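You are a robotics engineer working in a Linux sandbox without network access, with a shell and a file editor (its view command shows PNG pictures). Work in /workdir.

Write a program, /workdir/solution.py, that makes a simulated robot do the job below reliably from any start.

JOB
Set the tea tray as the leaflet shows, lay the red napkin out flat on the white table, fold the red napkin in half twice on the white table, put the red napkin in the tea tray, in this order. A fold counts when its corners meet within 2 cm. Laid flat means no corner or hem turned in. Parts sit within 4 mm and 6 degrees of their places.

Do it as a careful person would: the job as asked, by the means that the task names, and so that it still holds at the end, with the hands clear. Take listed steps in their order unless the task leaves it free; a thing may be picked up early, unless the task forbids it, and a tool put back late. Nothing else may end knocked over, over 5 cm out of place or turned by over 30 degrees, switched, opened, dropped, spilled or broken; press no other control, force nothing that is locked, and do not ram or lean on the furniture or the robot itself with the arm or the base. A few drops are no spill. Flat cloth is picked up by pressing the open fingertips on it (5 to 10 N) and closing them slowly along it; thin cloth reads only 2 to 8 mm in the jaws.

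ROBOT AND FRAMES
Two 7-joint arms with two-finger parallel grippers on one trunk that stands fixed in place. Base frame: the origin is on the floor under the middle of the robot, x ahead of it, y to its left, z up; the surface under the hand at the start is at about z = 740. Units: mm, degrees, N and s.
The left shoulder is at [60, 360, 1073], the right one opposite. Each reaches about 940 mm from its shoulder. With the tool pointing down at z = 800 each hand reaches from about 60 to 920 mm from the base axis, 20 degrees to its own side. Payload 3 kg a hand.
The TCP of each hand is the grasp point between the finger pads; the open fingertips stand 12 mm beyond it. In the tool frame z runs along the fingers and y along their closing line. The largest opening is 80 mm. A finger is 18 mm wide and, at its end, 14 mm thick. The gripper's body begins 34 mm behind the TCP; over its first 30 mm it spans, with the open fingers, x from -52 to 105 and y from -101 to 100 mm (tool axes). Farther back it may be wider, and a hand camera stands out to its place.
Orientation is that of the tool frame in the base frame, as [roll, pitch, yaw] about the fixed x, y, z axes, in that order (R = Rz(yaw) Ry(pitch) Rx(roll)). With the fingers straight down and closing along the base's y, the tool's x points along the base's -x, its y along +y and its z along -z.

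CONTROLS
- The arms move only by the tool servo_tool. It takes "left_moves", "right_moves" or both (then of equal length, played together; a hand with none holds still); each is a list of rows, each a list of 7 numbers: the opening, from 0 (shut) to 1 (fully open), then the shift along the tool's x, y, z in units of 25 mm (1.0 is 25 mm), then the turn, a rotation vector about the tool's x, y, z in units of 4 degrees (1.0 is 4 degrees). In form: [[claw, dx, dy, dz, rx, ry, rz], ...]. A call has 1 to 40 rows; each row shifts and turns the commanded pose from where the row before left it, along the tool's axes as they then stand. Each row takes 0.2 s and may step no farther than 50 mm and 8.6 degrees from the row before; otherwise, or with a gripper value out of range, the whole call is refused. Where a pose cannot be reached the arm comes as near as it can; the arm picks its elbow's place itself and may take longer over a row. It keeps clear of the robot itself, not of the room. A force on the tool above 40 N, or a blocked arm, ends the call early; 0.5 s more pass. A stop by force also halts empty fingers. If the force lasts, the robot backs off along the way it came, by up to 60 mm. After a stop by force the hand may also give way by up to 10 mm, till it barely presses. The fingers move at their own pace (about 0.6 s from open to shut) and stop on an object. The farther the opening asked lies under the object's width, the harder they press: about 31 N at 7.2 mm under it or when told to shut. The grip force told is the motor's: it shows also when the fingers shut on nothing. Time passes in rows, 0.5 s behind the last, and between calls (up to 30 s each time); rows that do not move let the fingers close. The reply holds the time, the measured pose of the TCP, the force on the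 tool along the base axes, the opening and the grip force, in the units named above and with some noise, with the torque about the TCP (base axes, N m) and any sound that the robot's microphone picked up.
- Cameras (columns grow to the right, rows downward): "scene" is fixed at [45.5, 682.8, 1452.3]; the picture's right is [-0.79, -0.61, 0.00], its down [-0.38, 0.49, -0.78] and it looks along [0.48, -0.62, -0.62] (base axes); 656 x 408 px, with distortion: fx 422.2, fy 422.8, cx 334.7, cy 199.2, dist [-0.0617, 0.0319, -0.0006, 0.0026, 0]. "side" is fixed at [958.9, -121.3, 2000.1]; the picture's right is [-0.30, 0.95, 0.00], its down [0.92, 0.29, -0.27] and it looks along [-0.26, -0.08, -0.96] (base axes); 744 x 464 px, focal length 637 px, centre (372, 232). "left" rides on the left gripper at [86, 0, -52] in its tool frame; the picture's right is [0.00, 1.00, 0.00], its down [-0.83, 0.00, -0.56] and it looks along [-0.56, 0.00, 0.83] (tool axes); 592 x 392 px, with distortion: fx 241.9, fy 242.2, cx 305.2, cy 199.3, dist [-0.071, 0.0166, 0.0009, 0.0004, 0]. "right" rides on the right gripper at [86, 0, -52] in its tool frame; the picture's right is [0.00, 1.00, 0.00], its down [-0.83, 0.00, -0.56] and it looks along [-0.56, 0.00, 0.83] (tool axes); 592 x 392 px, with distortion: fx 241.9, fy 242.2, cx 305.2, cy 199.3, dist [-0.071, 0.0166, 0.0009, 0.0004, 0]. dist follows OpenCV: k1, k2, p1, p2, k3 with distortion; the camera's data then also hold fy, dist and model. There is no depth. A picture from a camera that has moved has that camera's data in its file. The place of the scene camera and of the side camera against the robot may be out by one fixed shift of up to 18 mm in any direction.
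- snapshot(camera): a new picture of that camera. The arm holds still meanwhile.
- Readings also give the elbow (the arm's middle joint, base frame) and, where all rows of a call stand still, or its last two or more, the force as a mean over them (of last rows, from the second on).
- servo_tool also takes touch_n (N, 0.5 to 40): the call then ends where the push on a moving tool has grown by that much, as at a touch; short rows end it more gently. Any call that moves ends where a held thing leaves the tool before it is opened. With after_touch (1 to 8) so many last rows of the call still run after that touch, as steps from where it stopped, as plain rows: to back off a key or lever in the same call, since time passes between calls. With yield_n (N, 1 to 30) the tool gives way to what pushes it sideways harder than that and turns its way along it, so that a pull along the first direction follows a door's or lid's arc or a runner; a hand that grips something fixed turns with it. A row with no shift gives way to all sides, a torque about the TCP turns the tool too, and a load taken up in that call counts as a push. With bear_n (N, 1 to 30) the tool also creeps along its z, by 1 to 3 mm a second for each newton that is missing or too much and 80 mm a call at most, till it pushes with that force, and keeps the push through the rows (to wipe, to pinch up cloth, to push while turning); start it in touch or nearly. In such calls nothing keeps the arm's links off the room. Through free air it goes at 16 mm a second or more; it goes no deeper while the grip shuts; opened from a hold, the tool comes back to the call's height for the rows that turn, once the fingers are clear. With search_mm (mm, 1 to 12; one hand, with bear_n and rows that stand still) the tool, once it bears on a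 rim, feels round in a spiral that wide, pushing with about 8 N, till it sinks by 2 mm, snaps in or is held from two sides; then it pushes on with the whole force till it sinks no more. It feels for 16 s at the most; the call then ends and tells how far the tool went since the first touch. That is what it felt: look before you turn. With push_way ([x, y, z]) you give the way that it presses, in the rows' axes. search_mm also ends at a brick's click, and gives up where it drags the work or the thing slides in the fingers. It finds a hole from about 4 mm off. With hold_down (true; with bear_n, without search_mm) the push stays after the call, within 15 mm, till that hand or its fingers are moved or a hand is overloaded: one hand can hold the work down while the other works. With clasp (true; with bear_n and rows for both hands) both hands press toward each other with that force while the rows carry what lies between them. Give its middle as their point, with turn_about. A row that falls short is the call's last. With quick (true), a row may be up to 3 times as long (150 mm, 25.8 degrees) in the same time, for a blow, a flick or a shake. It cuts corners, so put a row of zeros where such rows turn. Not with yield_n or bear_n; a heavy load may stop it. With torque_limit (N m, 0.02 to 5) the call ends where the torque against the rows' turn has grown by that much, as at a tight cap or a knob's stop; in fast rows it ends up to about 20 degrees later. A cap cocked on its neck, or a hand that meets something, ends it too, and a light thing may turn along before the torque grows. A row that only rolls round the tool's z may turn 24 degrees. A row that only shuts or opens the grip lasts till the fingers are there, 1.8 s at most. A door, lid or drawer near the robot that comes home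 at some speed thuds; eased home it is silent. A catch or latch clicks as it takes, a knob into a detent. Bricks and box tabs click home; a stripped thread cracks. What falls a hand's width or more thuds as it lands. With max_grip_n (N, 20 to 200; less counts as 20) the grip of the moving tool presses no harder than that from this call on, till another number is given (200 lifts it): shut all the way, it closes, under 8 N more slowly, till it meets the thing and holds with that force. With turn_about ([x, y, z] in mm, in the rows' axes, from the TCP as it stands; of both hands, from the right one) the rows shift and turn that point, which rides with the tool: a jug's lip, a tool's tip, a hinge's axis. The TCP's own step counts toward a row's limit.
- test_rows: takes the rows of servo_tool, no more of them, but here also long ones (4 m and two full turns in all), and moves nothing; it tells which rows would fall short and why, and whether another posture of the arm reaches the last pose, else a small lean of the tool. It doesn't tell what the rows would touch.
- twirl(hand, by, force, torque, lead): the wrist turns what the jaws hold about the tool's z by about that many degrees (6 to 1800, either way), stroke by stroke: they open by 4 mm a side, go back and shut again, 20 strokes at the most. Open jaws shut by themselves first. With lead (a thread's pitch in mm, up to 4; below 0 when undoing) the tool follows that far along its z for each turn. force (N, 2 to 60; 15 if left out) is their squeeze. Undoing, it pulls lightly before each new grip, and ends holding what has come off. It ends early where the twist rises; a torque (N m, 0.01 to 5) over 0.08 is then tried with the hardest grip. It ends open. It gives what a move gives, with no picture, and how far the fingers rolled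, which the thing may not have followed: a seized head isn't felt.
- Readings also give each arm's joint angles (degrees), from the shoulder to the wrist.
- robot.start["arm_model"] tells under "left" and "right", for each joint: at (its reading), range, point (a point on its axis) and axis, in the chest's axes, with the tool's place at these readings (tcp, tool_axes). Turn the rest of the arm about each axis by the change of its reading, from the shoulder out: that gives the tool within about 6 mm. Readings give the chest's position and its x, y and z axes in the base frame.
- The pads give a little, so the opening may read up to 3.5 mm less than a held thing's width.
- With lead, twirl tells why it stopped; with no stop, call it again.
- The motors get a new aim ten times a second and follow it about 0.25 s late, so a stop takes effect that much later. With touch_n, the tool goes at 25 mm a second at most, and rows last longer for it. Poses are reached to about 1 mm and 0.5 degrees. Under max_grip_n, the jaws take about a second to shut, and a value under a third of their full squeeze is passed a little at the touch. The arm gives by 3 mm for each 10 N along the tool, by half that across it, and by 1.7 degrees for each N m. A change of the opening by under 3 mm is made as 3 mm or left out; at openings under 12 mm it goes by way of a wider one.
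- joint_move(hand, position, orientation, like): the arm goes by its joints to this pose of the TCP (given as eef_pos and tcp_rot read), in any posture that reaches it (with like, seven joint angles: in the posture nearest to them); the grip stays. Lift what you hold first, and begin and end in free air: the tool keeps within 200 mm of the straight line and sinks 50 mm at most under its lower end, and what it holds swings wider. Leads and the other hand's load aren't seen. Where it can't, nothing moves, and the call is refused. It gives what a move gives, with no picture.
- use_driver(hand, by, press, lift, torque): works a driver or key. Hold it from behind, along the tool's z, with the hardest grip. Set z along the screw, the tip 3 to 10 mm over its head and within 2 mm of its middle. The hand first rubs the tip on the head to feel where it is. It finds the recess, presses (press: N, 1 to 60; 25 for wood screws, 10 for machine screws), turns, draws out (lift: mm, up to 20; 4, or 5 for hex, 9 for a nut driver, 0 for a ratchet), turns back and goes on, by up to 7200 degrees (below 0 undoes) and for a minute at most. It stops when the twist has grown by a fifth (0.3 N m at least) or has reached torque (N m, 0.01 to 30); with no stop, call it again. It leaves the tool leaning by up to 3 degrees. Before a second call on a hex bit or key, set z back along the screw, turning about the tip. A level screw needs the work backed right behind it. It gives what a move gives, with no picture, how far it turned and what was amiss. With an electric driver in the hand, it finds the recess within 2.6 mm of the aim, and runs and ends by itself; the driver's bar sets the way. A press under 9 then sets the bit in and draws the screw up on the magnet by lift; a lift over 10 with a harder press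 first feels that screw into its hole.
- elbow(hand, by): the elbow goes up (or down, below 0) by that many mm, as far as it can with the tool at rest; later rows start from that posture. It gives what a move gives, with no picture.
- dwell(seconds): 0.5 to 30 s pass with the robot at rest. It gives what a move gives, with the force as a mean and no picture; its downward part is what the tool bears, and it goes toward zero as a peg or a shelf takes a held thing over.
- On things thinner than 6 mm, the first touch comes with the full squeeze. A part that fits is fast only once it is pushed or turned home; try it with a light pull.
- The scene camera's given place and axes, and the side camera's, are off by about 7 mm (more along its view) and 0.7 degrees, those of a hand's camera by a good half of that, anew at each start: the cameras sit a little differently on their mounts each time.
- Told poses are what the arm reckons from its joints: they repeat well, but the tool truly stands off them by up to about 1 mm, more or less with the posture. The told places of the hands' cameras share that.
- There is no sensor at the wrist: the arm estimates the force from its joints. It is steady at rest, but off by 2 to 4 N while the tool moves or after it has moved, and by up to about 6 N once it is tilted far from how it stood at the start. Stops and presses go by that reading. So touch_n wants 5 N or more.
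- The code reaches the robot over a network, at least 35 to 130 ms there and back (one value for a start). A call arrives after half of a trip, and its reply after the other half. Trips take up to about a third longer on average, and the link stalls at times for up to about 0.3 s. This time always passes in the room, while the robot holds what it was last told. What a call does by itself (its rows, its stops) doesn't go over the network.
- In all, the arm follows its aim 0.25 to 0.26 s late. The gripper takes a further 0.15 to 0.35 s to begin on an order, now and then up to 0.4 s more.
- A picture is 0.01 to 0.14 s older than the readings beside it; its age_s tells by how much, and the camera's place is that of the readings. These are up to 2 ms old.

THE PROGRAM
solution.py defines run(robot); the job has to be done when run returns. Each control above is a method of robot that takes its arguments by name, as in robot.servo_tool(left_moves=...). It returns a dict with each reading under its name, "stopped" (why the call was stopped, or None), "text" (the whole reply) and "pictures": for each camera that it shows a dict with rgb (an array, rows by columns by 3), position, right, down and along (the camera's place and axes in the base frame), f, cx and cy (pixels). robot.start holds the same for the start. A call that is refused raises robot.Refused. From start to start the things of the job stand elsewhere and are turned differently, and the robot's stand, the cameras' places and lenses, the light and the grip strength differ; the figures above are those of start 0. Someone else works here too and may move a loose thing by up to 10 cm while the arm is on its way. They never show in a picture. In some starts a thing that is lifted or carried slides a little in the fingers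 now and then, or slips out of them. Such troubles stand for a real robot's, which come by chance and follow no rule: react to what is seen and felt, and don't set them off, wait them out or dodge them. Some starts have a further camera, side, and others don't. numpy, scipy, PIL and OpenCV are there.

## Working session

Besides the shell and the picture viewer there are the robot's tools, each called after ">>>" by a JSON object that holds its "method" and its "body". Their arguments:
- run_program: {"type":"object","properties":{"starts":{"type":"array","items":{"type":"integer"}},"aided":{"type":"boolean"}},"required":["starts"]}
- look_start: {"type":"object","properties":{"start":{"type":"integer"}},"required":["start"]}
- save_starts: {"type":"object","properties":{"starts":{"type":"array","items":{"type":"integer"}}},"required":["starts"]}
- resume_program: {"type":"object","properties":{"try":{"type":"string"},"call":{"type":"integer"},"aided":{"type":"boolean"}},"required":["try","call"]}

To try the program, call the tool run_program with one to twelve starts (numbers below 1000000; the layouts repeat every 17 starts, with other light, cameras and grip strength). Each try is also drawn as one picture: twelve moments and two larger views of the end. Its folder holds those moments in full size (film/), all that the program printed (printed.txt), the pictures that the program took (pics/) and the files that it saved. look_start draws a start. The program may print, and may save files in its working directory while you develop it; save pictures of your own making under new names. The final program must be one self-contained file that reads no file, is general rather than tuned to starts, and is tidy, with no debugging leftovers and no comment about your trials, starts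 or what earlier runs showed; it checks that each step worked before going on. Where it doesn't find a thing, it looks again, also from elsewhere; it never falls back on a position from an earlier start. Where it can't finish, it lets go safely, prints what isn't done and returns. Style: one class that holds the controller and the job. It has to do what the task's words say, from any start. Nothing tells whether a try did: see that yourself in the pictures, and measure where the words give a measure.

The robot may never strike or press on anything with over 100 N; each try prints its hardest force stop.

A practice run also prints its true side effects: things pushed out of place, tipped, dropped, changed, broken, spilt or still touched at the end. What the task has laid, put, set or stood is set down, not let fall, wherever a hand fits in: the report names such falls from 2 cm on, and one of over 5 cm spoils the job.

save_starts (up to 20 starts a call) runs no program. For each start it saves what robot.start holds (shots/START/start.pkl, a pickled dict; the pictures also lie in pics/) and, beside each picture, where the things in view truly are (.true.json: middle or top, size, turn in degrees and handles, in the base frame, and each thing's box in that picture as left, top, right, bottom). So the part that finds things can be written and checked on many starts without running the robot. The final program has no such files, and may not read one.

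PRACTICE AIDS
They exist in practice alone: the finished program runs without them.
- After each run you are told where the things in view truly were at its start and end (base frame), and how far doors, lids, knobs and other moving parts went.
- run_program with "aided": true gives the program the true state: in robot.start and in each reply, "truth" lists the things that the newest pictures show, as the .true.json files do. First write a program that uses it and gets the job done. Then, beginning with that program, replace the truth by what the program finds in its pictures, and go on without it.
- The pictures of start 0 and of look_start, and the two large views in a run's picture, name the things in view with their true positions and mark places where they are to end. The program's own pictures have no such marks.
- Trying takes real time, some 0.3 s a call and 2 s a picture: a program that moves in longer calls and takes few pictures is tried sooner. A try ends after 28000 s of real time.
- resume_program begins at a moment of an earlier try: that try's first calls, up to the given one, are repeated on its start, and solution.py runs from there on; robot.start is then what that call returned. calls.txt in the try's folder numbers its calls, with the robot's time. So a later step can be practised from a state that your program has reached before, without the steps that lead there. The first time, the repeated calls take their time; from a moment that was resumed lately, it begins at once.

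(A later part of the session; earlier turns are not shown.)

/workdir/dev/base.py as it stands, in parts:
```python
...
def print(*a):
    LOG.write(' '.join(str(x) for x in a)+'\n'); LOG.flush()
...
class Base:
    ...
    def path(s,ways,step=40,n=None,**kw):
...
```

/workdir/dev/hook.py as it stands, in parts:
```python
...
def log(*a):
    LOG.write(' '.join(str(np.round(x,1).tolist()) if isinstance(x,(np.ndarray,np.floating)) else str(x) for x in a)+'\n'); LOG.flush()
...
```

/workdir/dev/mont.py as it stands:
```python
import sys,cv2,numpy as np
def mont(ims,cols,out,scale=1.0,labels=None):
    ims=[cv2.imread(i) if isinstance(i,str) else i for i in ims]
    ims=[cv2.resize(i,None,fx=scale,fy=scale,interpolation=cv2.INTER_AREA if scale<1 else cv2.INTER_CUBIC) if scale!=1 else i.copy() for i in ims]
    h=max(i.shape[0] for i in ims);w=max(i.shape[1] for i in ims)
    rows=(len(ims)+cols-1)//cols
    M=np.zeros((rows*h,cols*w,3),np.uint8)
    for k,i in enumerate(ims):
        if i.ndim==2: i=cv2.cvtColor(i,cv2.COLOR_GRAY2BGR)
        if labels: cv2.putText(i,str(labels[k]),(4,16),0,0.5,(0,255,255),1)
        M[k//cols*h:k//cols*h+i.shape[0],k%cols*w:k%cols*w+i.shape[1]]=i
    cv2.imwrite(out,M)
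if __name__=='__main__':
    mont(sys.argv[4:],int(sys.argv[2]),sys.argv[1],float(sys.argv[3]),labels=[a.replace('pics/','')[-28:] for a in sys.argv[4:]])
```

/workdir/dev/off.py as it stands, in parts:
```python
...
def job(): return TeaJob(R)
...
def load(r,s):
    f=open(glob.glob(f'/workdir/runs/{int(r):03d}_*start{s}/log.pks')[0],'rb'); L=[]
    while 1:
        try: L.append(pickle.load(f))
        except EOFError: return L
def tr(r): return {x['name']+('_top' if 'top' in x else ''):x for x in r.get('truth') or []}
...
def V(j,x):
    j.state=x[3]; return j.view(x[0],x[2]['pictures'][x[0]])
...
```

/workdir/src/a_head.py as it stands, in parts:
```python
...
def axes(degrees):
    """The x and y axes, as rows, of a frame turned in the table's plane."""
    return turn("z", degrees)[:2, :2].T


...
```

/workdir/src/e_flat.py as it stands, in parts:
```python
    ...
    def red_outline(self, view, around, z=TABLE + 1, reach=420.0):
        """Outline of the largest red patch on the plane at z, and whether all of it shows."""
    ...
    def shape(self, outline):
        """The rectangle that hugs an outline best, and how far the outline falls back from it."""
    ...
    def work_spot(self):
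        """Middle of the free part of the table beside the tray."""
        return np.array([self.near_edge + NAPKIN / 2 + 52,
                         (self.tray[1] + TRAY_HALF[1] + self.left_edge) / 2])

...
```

```bash
cd /workdir; cat dev/after.py dev/pk.py dev/off.py; ls runs | tail -25; ls runs/050_34
```

```text
# after.py run starts tagprefix offset : top-down rectified crop of the napkin, n pictures after the tagged one
import sys,numpy as np,cv2
sys.path.insert(0,'/workdir/dev')
from pk import load
from mont import mont
ims=[];lab=[]
for st in sys.argv[2].split(','):
    L=load(f'{sys.argv[1]}_{st}' if '_' not in st else st)
    if sys.argv[3]=='end': i=max(i for i,x in enumerate(L) if 'see_napkin' in x[1])
    else: i=[i for i,x in enumerate(L) if x[1].startswith(sys.argv[3])][-1]+int(sys.argv[4])
    c,t,r,l=L[i]; p=r['pictures'][c]; T=[t for t in r['truth'] if t['name']=='red napkin'][0]
    R=int(sys.argv[5]) if len(sys.argv)>5 else 120; g=R/160
    X,Y=np.meshgrid(T['centre'][0]+np.arange(R,-R,-g),T['centre'][1]+np.arange(R,-R,-g),indexing='ij')
    A=np.array([p[k] for k in('right','down','along')])
    def proj(P):
        q=(P-p['position'])@A.T; x,y=q[...,0]/q[...,2],q[...,1]/q[...,2]; r2=x*x+y*y; k=1+p['dist'][0]*r2+p['dist'][1]*r2*r2
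        return np.stack([x*k*p['f']+p['cx'],y*k*p['fy']+p['cy']],-1).astype(np.float32)
    im=cv2.remap(p['rgb'][:,:,::-1],proj(np.stack([X,Y,X*0+745],-1)),None,cv2.INTER_CUBIC).astype(float)
    im=np.clip(im*(330/np.percentile(im,99)),0,255).astype(np.uint8).copy()
    for k,q in enumerate(T['own_corners']): cv2.circle(im,(int((T['centre'][1]+R-q[1])/g),int((T['centre'][0]+R-q[0])/g)),2,[(255,0,0),(0,200,0),(0,255,255),(0,0,0)][k],-1)
    ims.append(im); lab.append(st)
mont(ims,5,'/workdir/v/a.png',1,lab)
import sys,pickle,glob,cv2,numpy as np
sys.path.insert(0,'/workdir/dev')
from mont import mont
def load(a):
    r,s=a.split('_'); f=open(glob.glob(f'/workdir/runs/{int(r):03d}_*start{s}/log.pks')[0],'rb'); L=[]
    while 1:
        try: L.append(pickle.load(f))
        except EOFError: return L
if __name__=='__main__':
    # pk.py run_start[,..] cols scale  sel(cam or tag substring or index list) [crop x0,x1,y0,y1]
    ims=[];lab=[]
    for a in sys.argv[1].split(','):
        L=load(a); sel=sys.argv[4]
        if sel[0].isdigit() or sel[0]=='-': ids=[i%len(L) for p in sel.split(',') for i in (range(*map(int,p.split(':'))) if ':' in p else [int(p)])]
        else: ids=[i for i,x in enumerate(L) if sel in x[0]+' '+x[1]]
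        for i in ids:
            c,t,r,l=L[i]; im=r['pictures'][c]['rgb'][:,:,::-1].copy()
            if len(sys.argv)>5: x0,x1,y0,y1=map(int,sys.argv[5].split(',')); im=im[y0:y1,x0:x1].copy()
            im=np.clip(im*(220/np.percentile(im,99)),0,255).astype(np.uint8)
            ims.append(im); lab.append(f'{a.split("_")[1]}:{i} {t[-22:]}')
    mont(ims,int(sys.argv[2]),'/workdir/v/a.png',float(sys.argv[3]),lab); print(len(ims))
"""offline access to the job class"""
import glob,pickle,numpy as np,cv2,sys
sys.path.insert(0,'/workdir/dev')
from mont import mont
src=''.join(open(f).read() for f in sorted(glob.glob('/workdir/src/[a-g]_*.py')))
exec(compile(src,'src','exec'),globals())
class R: start={}
def job(): return TeaJob(R)
def old(s): return pickle.load(open(f'/workdir/runs/006_start{s}/log.pkl','rb'))
def load(r,s):
    f=open(glob.glob(f'/workdir/runs/{int(r):03d}_*start{s}/log.pks')[0],'rb'); L=[]
    while 1:
        try: L.append(pickle.load(f))
        except EOFError: return L
def tr(r): return {x['name']+('_top' if 'top' in x else ''):x for x in r.get('truth') or []}
def show(v): return np.clip(v['rgb'][:,:,::-1]*220,0,255).astype(np.uint8).copy()
OLD=(17,18,19,20,24,26,28,31)
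np.set_printoptions(precision=1,suppress=True,linewidth=200)
def V(j,x):
    j.state=x[3]; return j.view(x[0],x[2]['pictures'][x[0]])
_C={}
def cal(s):
    L=old(s); j=job(); T={}
    for x in L[:9]: T.update(tr(x[2]))
    j.tray=np.array(T['tea tray']['centre'][:2]+[0.]); g=lambda tag:[V(j,x) for x in L if x[1]==tag and x[0]=='right']
    j.fit_tray(g('survey')+g('over')+g('tray'),True,True); return j,L,T
def foot(x): return np.array(x['centre'][:2]+[x['foot_top_z'][0]],float)
050_start44
050_start45
051_start37
052_start43
053_start44
054_start44
055_start44
056_start45
057_start45
058_start45
059_start36
059_start38
059_start39
059_start40
059_start42
059_start44
060_start44
061_start36
061_start38
061_start39
061_start40
061_start42
061_start44
061_start46
061_start49ls: cannot access 'runs/050_34': No such file or directory
```

```bash
cd /workdir; cat > dev/t6.py <<'E'
import sys; sys.path.insert(0,'/workdir/dev')
from off import *
import re
rows=[]
for d in sorted(glob.glob('/workdir/runs/050_*')+glob.glob('/workdir/runs/061_*')):
    r,s=re.match(r'.*/(\d+)_start(\d+)',d).groups(); L=load(r,s); lines=open(d+'/log.txt').read().split('\n')
    i=[k for k,l in enumerate(lines) if l.startswith('S flat')][0]; k=int(lines[i].split()[2])
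    j=job(); j.__dict__.update(pickle.load(open(f'{d}/state_{k}.pk','rb')))
    idx=[int(l.split()[3]) for l in lines[i:] if ' snap left' in l][0]
    x=L[idx]; v=V(j,x); C=np.array(tr(x[2])['red napkin']['own_corners'])
    o,whole=j.red_outline(v,j.work_spot()); n=j.shape(o); along,across=fr=axes(n['yaw'])
    Cl=(C[:,:2]-n['centre'])@fr.T; order=[np.argmax(Cl@np.array(w)) for w in([-1,-1],[-1,1],[1,1],[1,-1])]; Cl=Cl[order]; Z=C[order,2]-740
    K=(n['corners']-n['centre'])@fr.T; loc=(o-n['centre'])@fr.T
    def lane(a,b):
        m=(loc[:,1]>a)&(loc[:,1]<b); return np.median(loc[m&(loc[:,0]<0),0]),np.median(loc[m&(loc[:,0]>0),0])
    tl,trr=(Cl[1,0]+Cl[2,0])/2,(Cl[0,0]+Cl[3,0])/2
    lanes=[lane(a,b) for a,b in((110,140),(70,110),(-30,30),(-110,-70),(-140,-110))]
    print(r,s,'Z',Z,'len L %.0f R %.0f'%(Cl[2,0]-Cl[1,0],Cl[3,0]-Cl[0,0]),'corner err L %.1f R %.1f'%((K[1,0]+K[2,0])/2-tl,(K[0,0]+K[3,0])/2-trr),'| lanes mid',np.array([np.mean(l) for l in lanes])-np.linspace(tl,trr,5),'len',np.array([l[1]-l[0] for l in lanes]).round(), 'ce',K[:,0]-Cl[:,0])
E
python3 dev/t6.py
```

```text
050 34 Z [1. 6. 1. 1.] len L 309 R 309 corner err L -3.2 R -2.7 | lanes mid [-2.9 -2.8 -6.6 -5.3 -3. ] len [306. 303. 309. 305. 306.] ce [ 0.3 -3.2 -3.1 -5.7]
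050 35 Z [1. 6. 1. 1.] len L 307 R 308 corner err L -2.6 R -2.4 | lanes mid [-4.1 -3.5 -6.6 -5.2 -2.4] len [304. 302. 309. 304. 306.] ce [ 0.1 -1.4 -3.9 -4.9]
050 36 Z [1. 1. 1. 1.] len L 310 R 306 corner err L -0.5 R -1.1 | lanes mid [-0.9 -2.  -5.4 -3.8 -1.4] len [303. 301. 306. 301. 302.] ce [ 2.2  2.4 -3.4 -4.4]
050 37 Z [1. 6. 1. 1.] len L 309 R 307 corner err L -3.0 R -3.1 | lanes mid [-2.1 -2.5 -6.  -5.2 -2.6] len [303. 301. 307. 302. 303.] ce [-0.3 -2.3 -3.8 -5.8]
050 38 Z [1. 2. 1. 1.] len L 312 R 307 corner err L 2.3 R -2.1 | lanes mid [ 1.3 -0.5 -4.2 -2.4 -2.1] len [306. 303. 307. 302. 303.] ce [ 0.6  5.2 -0.7 -4.8]
050 39 Z [1. 7. 1. 1.] len L 306 R 311 corner err L -5.8 R -2.2 | lanes mid [-4.8 -5.3 -8.  -6.3 -3.3] len [302. 300. 309. 305. 307.] ce [ 1.  -3.6 -8.  -5.4]
050 40 Z [1. 1. 1. 1.] len L 313 R 304 corner err L -1.6 R -4.2 | lanes mid [-1.9 -2.4 -5.3 -4.1 -1.8] len [308. 303. 307. 302. 303.] ce [-0.7  0.4 -3.5 -7.7]
050 41 Z [1. 1. 1. 1.] len L 313 R 303 corner err L -0.1 R -1.6 | lanes mid [ 0.6  0.6 -2.1 -1.8  0.2] len [305. 302. 307. 301. 303.] ce [ 0.1  2.8 -3.1 -3.3]
050 42 Z [1. 1. 1. 1.] len L 310 R 310 corner err L -0.5 R 0.0 | lanes mid [-1.2 -1.5 -4.7 -2.   0.8] len [303. 302. 309. 308. 309.] ce [ 1.3  2.3 -3.2 -1.2]
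050 43 Z [1. 2. 1. 1.] len L 310 R 309 corner err L -1.5 R -1.8 | lanes mid [-1.5 -1.4 -5.  -4.2 -2.5] len [303. 300. 308. 303. 306.] ce [ 0.5  2.  -5.  -4. ]
050 44 Z [1. 1. 1. 1.] len L 309 R 310 corner err L 0.1 R 0.0 | lanes mid [-0.2  0.  -3.3 -2.4  0.5] len [305. 302. 310. 306. 306.] ce [ 3.5  2.6 -2.4 -3.5]
050 45 Z [ 1. 10.  1.  1.] len L 307 R 309 corner err L -5.6 R -4.9 | lanes mid [-7.3 -5.2 -8.1 -6.2 -3.9] len [306. 302. 309. 305. 306.] ce [-1.9 -4.4 -6.9 -7.9]
061 36 Z [1. 6. 1. 1.] len L 313 R 306 corner err L -0.6 R -2.0 | lanes mid [-0.8 -1.6 -5.2 -3.6 -1.1] len [305. 303. 307. 302. 305.] ce [ 1.   3.5 -4.7 -5. ]
061 38 Z [1. 2. 1. 1.] len L 310 R 308 corner err L 0.9 R -1.1 | lanes mid [ 0.4 -0.4 -4.5 -2.8 -0.7] len [304. 302. 309. 305. 308.] ce [ 1.3  4.4 -2.6 -3.6]
061 39 Z [1. 8. 1. 1.] len L 310 R 306 corner err L -3.7 R -4.6 | lanes mid [-4.2 -3.4 -6.6 -5.6 -2.6] len [303. 299. 306. 302. 305.] ce [-2.4 -0.3 -7.2 -6.8]
061 40 Z [1. 1. 1. 2.] len L 311 R 302 corner err L -3.8 R -2.8 | lanes mid [-3.7 -3.5 -6.2 -3.7 -2.6] len [307. 302. 306. 301. 300.] ce [-0.  -1.8 -5.8 -5.6]
061 42 Z [1. 4. 1. 1.] len L 314 R 303 corner err L -1.1 R -2.4 | lanes mid [-1.2 -1.6 -4.4 -2.   0.4] len [311. 306. 309. 305. 306.] ce [-0.2 -0.2 -2.1 -4.7]
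061 44 Z [1. 1. 1. 1.] len L 309 R 310 corner err L 0.8 R 1.3 | lanes mid [ 0.8  0.9 -2.7 -1.8  1.3] len [303. 302. 310. 304. 309.] ce [ 3.3  2.3 -0.7 -0.7]
061 46 Z [1. 1. 1. 1.] len L 310 R 308 corner err L 1.5 R 0.2 | lanes mid [-0.   0.2 -3.3 -1.5  1. ] len [304. 304. 312. 306. 308.] ce [ 2.7  4.2 -1.3 -2.3]
061 49 Z [1. 5. 1. 1.] len L 310 R 309 corner err L 0.3 R 1.2 | lanes mid [ 0.8  1.1 -2.8 -0.6  2.7] len [306. 303. 309. 305. 308.] ce [ 4.2  2.2 -1.7 -1.8]
```

```bash
cd /workdir; grep -h "P sits" runs/050_*/log.txt | sed 's/P sits //' | awk '{print}' | sort | cut -c1-120; python3 - <<'E'
import pickle
s=pickle.load(open('/workdir/shots/0/start.pkl','rb'))
for h in('left','right'):
    m=s['arm_model'][h]; print(h,[ (j['range']) for j in (m['joints'] if isinstance(m,dict) and 'joints' in m else [])] or m)
E
```

```text
milk jug True low -0.1 off [-1.1, 0.6] share 0.75 true [-0.5, 0.0, 0.0] 0
milk jug True low -0.2 off [-1.0, 0.3] share 0.81 true [-0.5, 0.0, 0.0] 0
milk jug True low -0.3 off [-0.4, 0.5] share 0.87 true [0.5, 1.0, 0.0] 0
milk jug True low -0.3 off [-0.6, -0.1] share 0.89 true [-0.5, -1.0, 0.0] 0
milk jug True low -0.4 off [-1.5, 0.1] share 0.77 true [-0.5, 0.0, 0.0] 0
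milk jug True low 0.0 off [-1.1, 0.9] share 0.80 true [0.5, 0.0, 0.0] 0
milk jug True low 0.0 off [0.0, 0.2] share 0.81 true [1.5, 0.0, 0.0] 0
milk jug True low 0.1 off [-1.1, 0.1] share 0.83 true [0.5, 0.0, 0.0] 0
milk jug True low 0.2 off [-0.8, 1.1] share 0.84 true [-0.5, 0.0, 0.0] 0
milk jug True low 0.3 off [-0.7, 0.3] share 0.86 true [0.5, 0.0, 0.0] 0
milk jug True low 0.5 off [-0.6, -0.0] share 0.78 true [-0.5, 0.0, 0.0] 0
milk jug True low 1.0 off [-0.9, 0.1] share 0.86 true [0.5, 0.0, 0.0] 0
sugar pot True low -0.1 off [-1.3, -0.3] share 0.72 true [-1.0, -1.0, 0.0] 0
sugar pot True low -0.2 off [-0.6, 0.4] share 0.68 true [0.0, -1.0, 0.0] 0
sugar pot True low -0.3 off [2.2, -0.2] share 0.72 true [1.0, -1.0, 0.0] 0
sugar pot True low -0.6 off [-0.2, 0.2] share 0.60 true [0.0, 0.0, 0.0] 0
sugar pot True low -0.6 off [0.4, 0.1] share 0.70 true [0.0, 0.0, 0.0] 0
sugar pot True low -1.4 off [-0.2, 1.2] share 0.66 true [0.0, 1.0, 0.0] 0
sugar pot True low 0.0 off [-0.9, 0.2] share 0.69 true [-1.0, 0.0, 0.0] 0
sugar pot True low 0.1 off [0.3, 0.5] share 0.71 true [0.0, 0.0, 0.0] 0
sugar pot True low 0.4 off [-1.0, -0.2] share 0.73 true [-1.0, 0.0, 0.0] 0
sugar pot True low 0.5 off [-0.3, 0.9] share 0.70 true [0.0, 0.0, 0.0] 0
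sugar pot True low 0.5 off [1.9, 0.1] share 0.67 true [2.0, 0.0, 0.0] 0
sugar pot True low 0.6 off [-0.7, 0.0] share 0.66 true [0.0, 0.0, 0.0] 0
sugar pot lid True low -0.1 off [-0.1, 0.8] share 1.00 true [-1.0, 1.0, -1.0] 0
sugar pot lid True low 0.2 off [-0.1, 0.5] share 0.98 true [-1.0, 0.0, -1.0] 0
sugar pot lid True low 0.2 off [-0.2, 0.1] share 0.84 true [0.0, 0.0, -1.0] 0
sugar pot lid True low 0.2 off [0.1, -0.1] share 0.84 true [0.0, -1.0, -1.0] 0
sugar pot lid True low 0.3 off [-0.1, -0.0] share 0.97 true [-1.0, -1.0, -1.0] 0
sugar pot lid True low 0.3 off [-0.2, 0.2] share 0.98 true [-1.0, 0.0, -1.0] 0
sugar pot lid True low 0.3 off [-0.3, 0.1] share 1.00 true [-1.0, 0.0, -1.0] 0
sugar pot lid True low 0.5 off [0.5, 0.5] share 0.99 true [1.0, 1.0, -1.0] 0
sugar pot lid True low 0.6 off [0.6, 0.6] share 0.96 true [0.0, 0.0, -1.0] 0
sugar pot lid True low 0.7 off [-0.7, -0.3] share 0.86 true [-1.0, -1.0, -1.0] 0
sugar pot lid True low 2.2 off [-1.0, 1.2] share 0.98 true [-1.0, 1.0, -1.0] 0
sugar pot lid True low 6.5 off [0.7, -0.8] share 0.60 true [-1.0, -1.0, -3.0] 9
tea glass True low -0.2 off [-0.5, 0.7] share 0.59 true [-0.5, 0.0, 0.0] 0
tea glass True low -0.3 off [1.4, 0.6] share 0.42 true [0.5, 0.0, 0.0] 0
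tea glass True low -0.4 off [-0.4, -0.2] share 0.55 true [0.5, -1.0, 0.0] 0
tea glass True low -0.5 off [-0.0, -0.2] share 0.59 true [0.5, -1.0, 0.0] 0
tea glass True low -0.6 off [1.3, 0.6] share 0.58 true [1.5, 1.0, 0.0] 0
tea glass True low -0.7 off [-0.2, 0.5] share 0.57 true [0.5, 0.0, 0.0] 0
tea glass True low 0.0 off [0.1, -0.3] share 0.58 true [-0.5, 0.0, 0.0] 0
tea glass True low 0.1 off [-0.3, -0.0] share 0.57 true [-0.5, 0.0, 0.0] 0
tea glass True low 0.2 off [0.1, 0.7] share 0.57 true [0.5, 1.0, 0.0] 0
tea glass True low 0.3 off [0.9, 0.3] share 0.52 true [0.5, 0.0, 0.0] 0
tea glass True low 0.4 off [-0.0, -0.1] share 0.57 true [-0.5, -1.0, 0.0] 0
tea glass True low 0.5 off [0.8, 1.1] share 0.54 true [1.5, 1.0, 0.0] 0
tea infuser True low -0.1 off [1.4, -0.8] share 0.53 true [0.5, -1.0, 0.0] 0
tea infuser True low 0.1 off [0.2, -0.2] share 0.66 true [-0.5, -1.0, 0.0] 0
tea infuser True low 0.1 off [0.5, 0.3] share 0.58 true [0.5, 0.0, 0.0] 0
tea infuser True low 0.1 off [2.0, 0.4] share 0.59 true [1.5, 2.0, 0.0] 0
tea infuser True low 0.2 off [0.5, 0.9] share 0.75 true [0.5, 0.0, 0.0] 0
tea infuser True low 0.3 off [1.8, 0.1] share 0.60 true [1.5, 0.0, 0.0] 0
tea infuser True low 0.4 off [-0.8, -0.0] share 0.42 true [-0.5, 0.0, 0.0] 0
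tea infuser True low 0.4 off [1.0, 0.9] share 0.71 true [0.5, 1.0, 0.0] 0
tea infuser True low 0.5 off [1.3, 0.4] share 0.60 true [1.5, 0.0, 0.0] 0
tea infuser True low 0.9 off [1.3, -0.1] share 0.58 true [0.5, 0.0, 0.0] 0
tea infuser True low 1.2 off [0.0, -0.4] share 0.50 true [-0.5, -1.0, 0.0] 0
tea infuser True low 3.3 off [1.0, 0.5] share 0.76 true [1.5, 0.0, 0.0] 0
left {'at': [7.04, 5.4, 4.59, 115.01, -0.53, 59.63, 11.86], 'range': [[-164.0, 164.0], [-99.0, 99.0], [-164.0, 164.0], [6.0, 174.0], [-164.0, 164.0], [-33.0, 179.0], [-209.0, 119.0]], 'point': [[60.0, 360.0, 0.0], [60.0, 360.0, 0.0], [89.5, 356.3, 314.6], [170.0, 339.8, 306.9], [535.1, 263.7, 183.7], [535.1, 263.7, 183.7], [621.2, 245.7, 76.6]], 'axis': [[0.0, 0.0, -1.0], [0.1226, 0.9925, 0.0], [-0.0935, 0.0116, -0.9956], [0.2014, 0.9795, -0.0075], [-0.8441, 0.1774, 0.506], [0.2059, 0.9786, 0.0004], [0.0004, -0.0005, 1.0]], 'slides': [False, False, False, False, False, False, False], 'tcp': [621.1, 245.7, -23.4], 'tool_axes': [[-1.0, 0.0004, 0.0004], [0.0004, 1.0, 0.0005], [-0.0004, 0.0005, -1.0]]}
right {'at': [5.66, -3.72, 5.02, 131.52, 0.42, 52.25, 10.43], 'range': [[-164.0, 164.0], [-99.0, 99.0], [-164.0, 164.0], [6.0, 174.0], [-164.0, 164.0], [-33.0, 179.0], [-209.0, 119.0]], 'point': [[60.0, -360.0, 0.0], [60.0, -360.0, 0.0], [39.6, -362.0, 315.3], [120.5, -346.7, 320.7], [468.5, -282.1, 150.4], [468.5, -282.1, 150.4], [554.9, -266.2, 43.3]], 'axis': [[0.0, 0.0, 1.0], [-0.0987, 0.9951, 0.0], [-0.0645, -0.0064, 0.9979], [-0.1852, 0.9827, -0.0057], [0.777, 0.1429, -0.6131], [-0.1808, 0.9835, 0.0001], [-0.0011, -0.0001, -1.0]], 'slides': [False, False, False, False, False, False, False], 'tcp': [554.8, -266.2, -56.7], 'tool_axes': [[-1.0, 0.0002, 0.0011], [0.0002, 1.0, -0.0001], [-0.0011, -0.0001, -1.0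]]}
```

```bash
cd /workdir; grep -n "P hover sugar pot lid" -B3 -A22 runs/050_start42/log.txt | cut -c1-230; grep -l "lid True low 2.2" runs/050_*/log.txt;  grep -l "infuser True low 3.3" runs/050_*/log.txt
```

```text
61-P sits sugar pot True low -0.3 off [2.2, -0.2] share 0.72 true [1.0, -1.0, 0.0] 0
62-  #55 [107] hover/hover right n=10 [401.3, -118.9, 845.8] [-179.8, 0.1, 135.1] F [-0.4, -1.8, 1.3] open 45.9 
63-  #56 snap right 17 hover/hover/set_part/set_tray
64:P hover sugar pot lid [402.3, -122.7, 740.0] err [1.3, 0.3, 0.0] (-45, 0) clear 12
65-  #57 [109] take/take right n=3 [402.3, -122.2, 791.1] [179.7, -0.3, 134.7] F [-0.5, -0.9, 0.8] open 45.9 
66-  #58 [111] take/take right n=8 [402.7, -123.5, 766.6] [179.9, 0.3, 135.2] F [-0.5, -0.1, 0.7] open 45.9 
67-  #59 [113] take/take right n=2 [402.7, -123.4, 767.0] [-179.9, 0.2, 135.2] F [-0.5, -0.3, 1.3] open 16.2 
68-  #60 [114] carry/carry right n=4 [402.2, -124.1, 803.0] [-179.8, 0.2, 135.2] F [-0.8, -0.5, -1.0] open 16.2 
69-  #61 [118] carry/carry right n=17 [604.3, -243.2, 804.2] [179.9, 0.0, -179.9] F [-0.3, -0.3, 0.2] open 16.2 
70-  #62 snap right 18 put_in/set_part/set_tray
71-  #63 [122] put_in/set_part right n=12 [625.4, -339.7, 844.0] [179.9, 0.0, -179.9] F [-0.1, 0.4, 0.3] open 16.2 
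72-  #64 [123] lower/lower right n=9 [624.7, -339.3, 828.5] [179.9, 0.0, -179.9] F [0.4, -0.3, 0.3] open 16.2 STOP stopped in row 6 (right hand): the force on the tool changed by as much as was asked; the commanded pose now l
73-  #65 [126] release/set_part right n=10 [624.4, -339.8, 900.8] [-180.0, 0.0, -179.6] F [0.4, -0.1, -0.9] open 40.2 
74-  #66 snap right 19 set_part/set_tray
75-P sits sugar pot lid True low 6.5 off [0.7, -0.8] share 0.60 true [-1.0, -1.0, -3.0] 9
76-  #67 [129] hover/hover right n=8 [444.3, -206.7, 853.6] [179.9, 0.0, 179.8] F [-0.2, -1.2, 0.8] open 76.4 
77-  #68 snap right 20 hover/hover/set_part/set_tray
78-P hover milk jug [442.9, -207.0, 740.0] err [-0.1, 1.0, 0.0] (0, 0) clear 107
79-  #69 [130] take/take right n=2 [443.0, -207.3, 828.8] [180.0, -0.1, -179.8] F [-0.1, 0.2, 1.2] open 76.4 
80-  #70 [133] take/take right n=9 [443.2, -207.1, 793.6] [-180.0, -0.1, 179.8] F [0.0, -0.7, 0.3] open 76.4 
81-  #71 [135] take/take right n=2 [443.2, -207.1, 793.6] [-179.9, -0.1, 179.8] F [0.0, -0.7, 0.4] open 47.0 
82-  #72 [136] carry/carry right n=4 [443.0, -206.8, 832.3] [-180.0, -0.1, 179.8] F [-0.5, -1.7, -0.4] open 47.0 
83-  #73 [139] carry/carry right n=8 [518.2, -244.8, 832.1] [179.9, 0.2, -179.6] F [-0.5, -0.1, -0.9] open 46.7 
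84-  #74 snap right 21 put_in/set_part/set_tray
85-  #75 [142] put_in/set_part right n=10 [538.1, -339.2, 832.2] [179.9, 0.2, -179.6] F [0.8, -0.1, -0.5] open 46.7 
86-  #76 [145] lower/lower right n=11 [538.1, -339.5, 800.7] [-180.0, 0.2, -179.6] F [-0.3, -1.6, 0.0] open 46.7 STOP stopped in row 10 (right hand): the force on the tool changed by as much as was asked; the commanded pose now 
runs/050_start37/log.txt
runs/050_start37/log.txt
```

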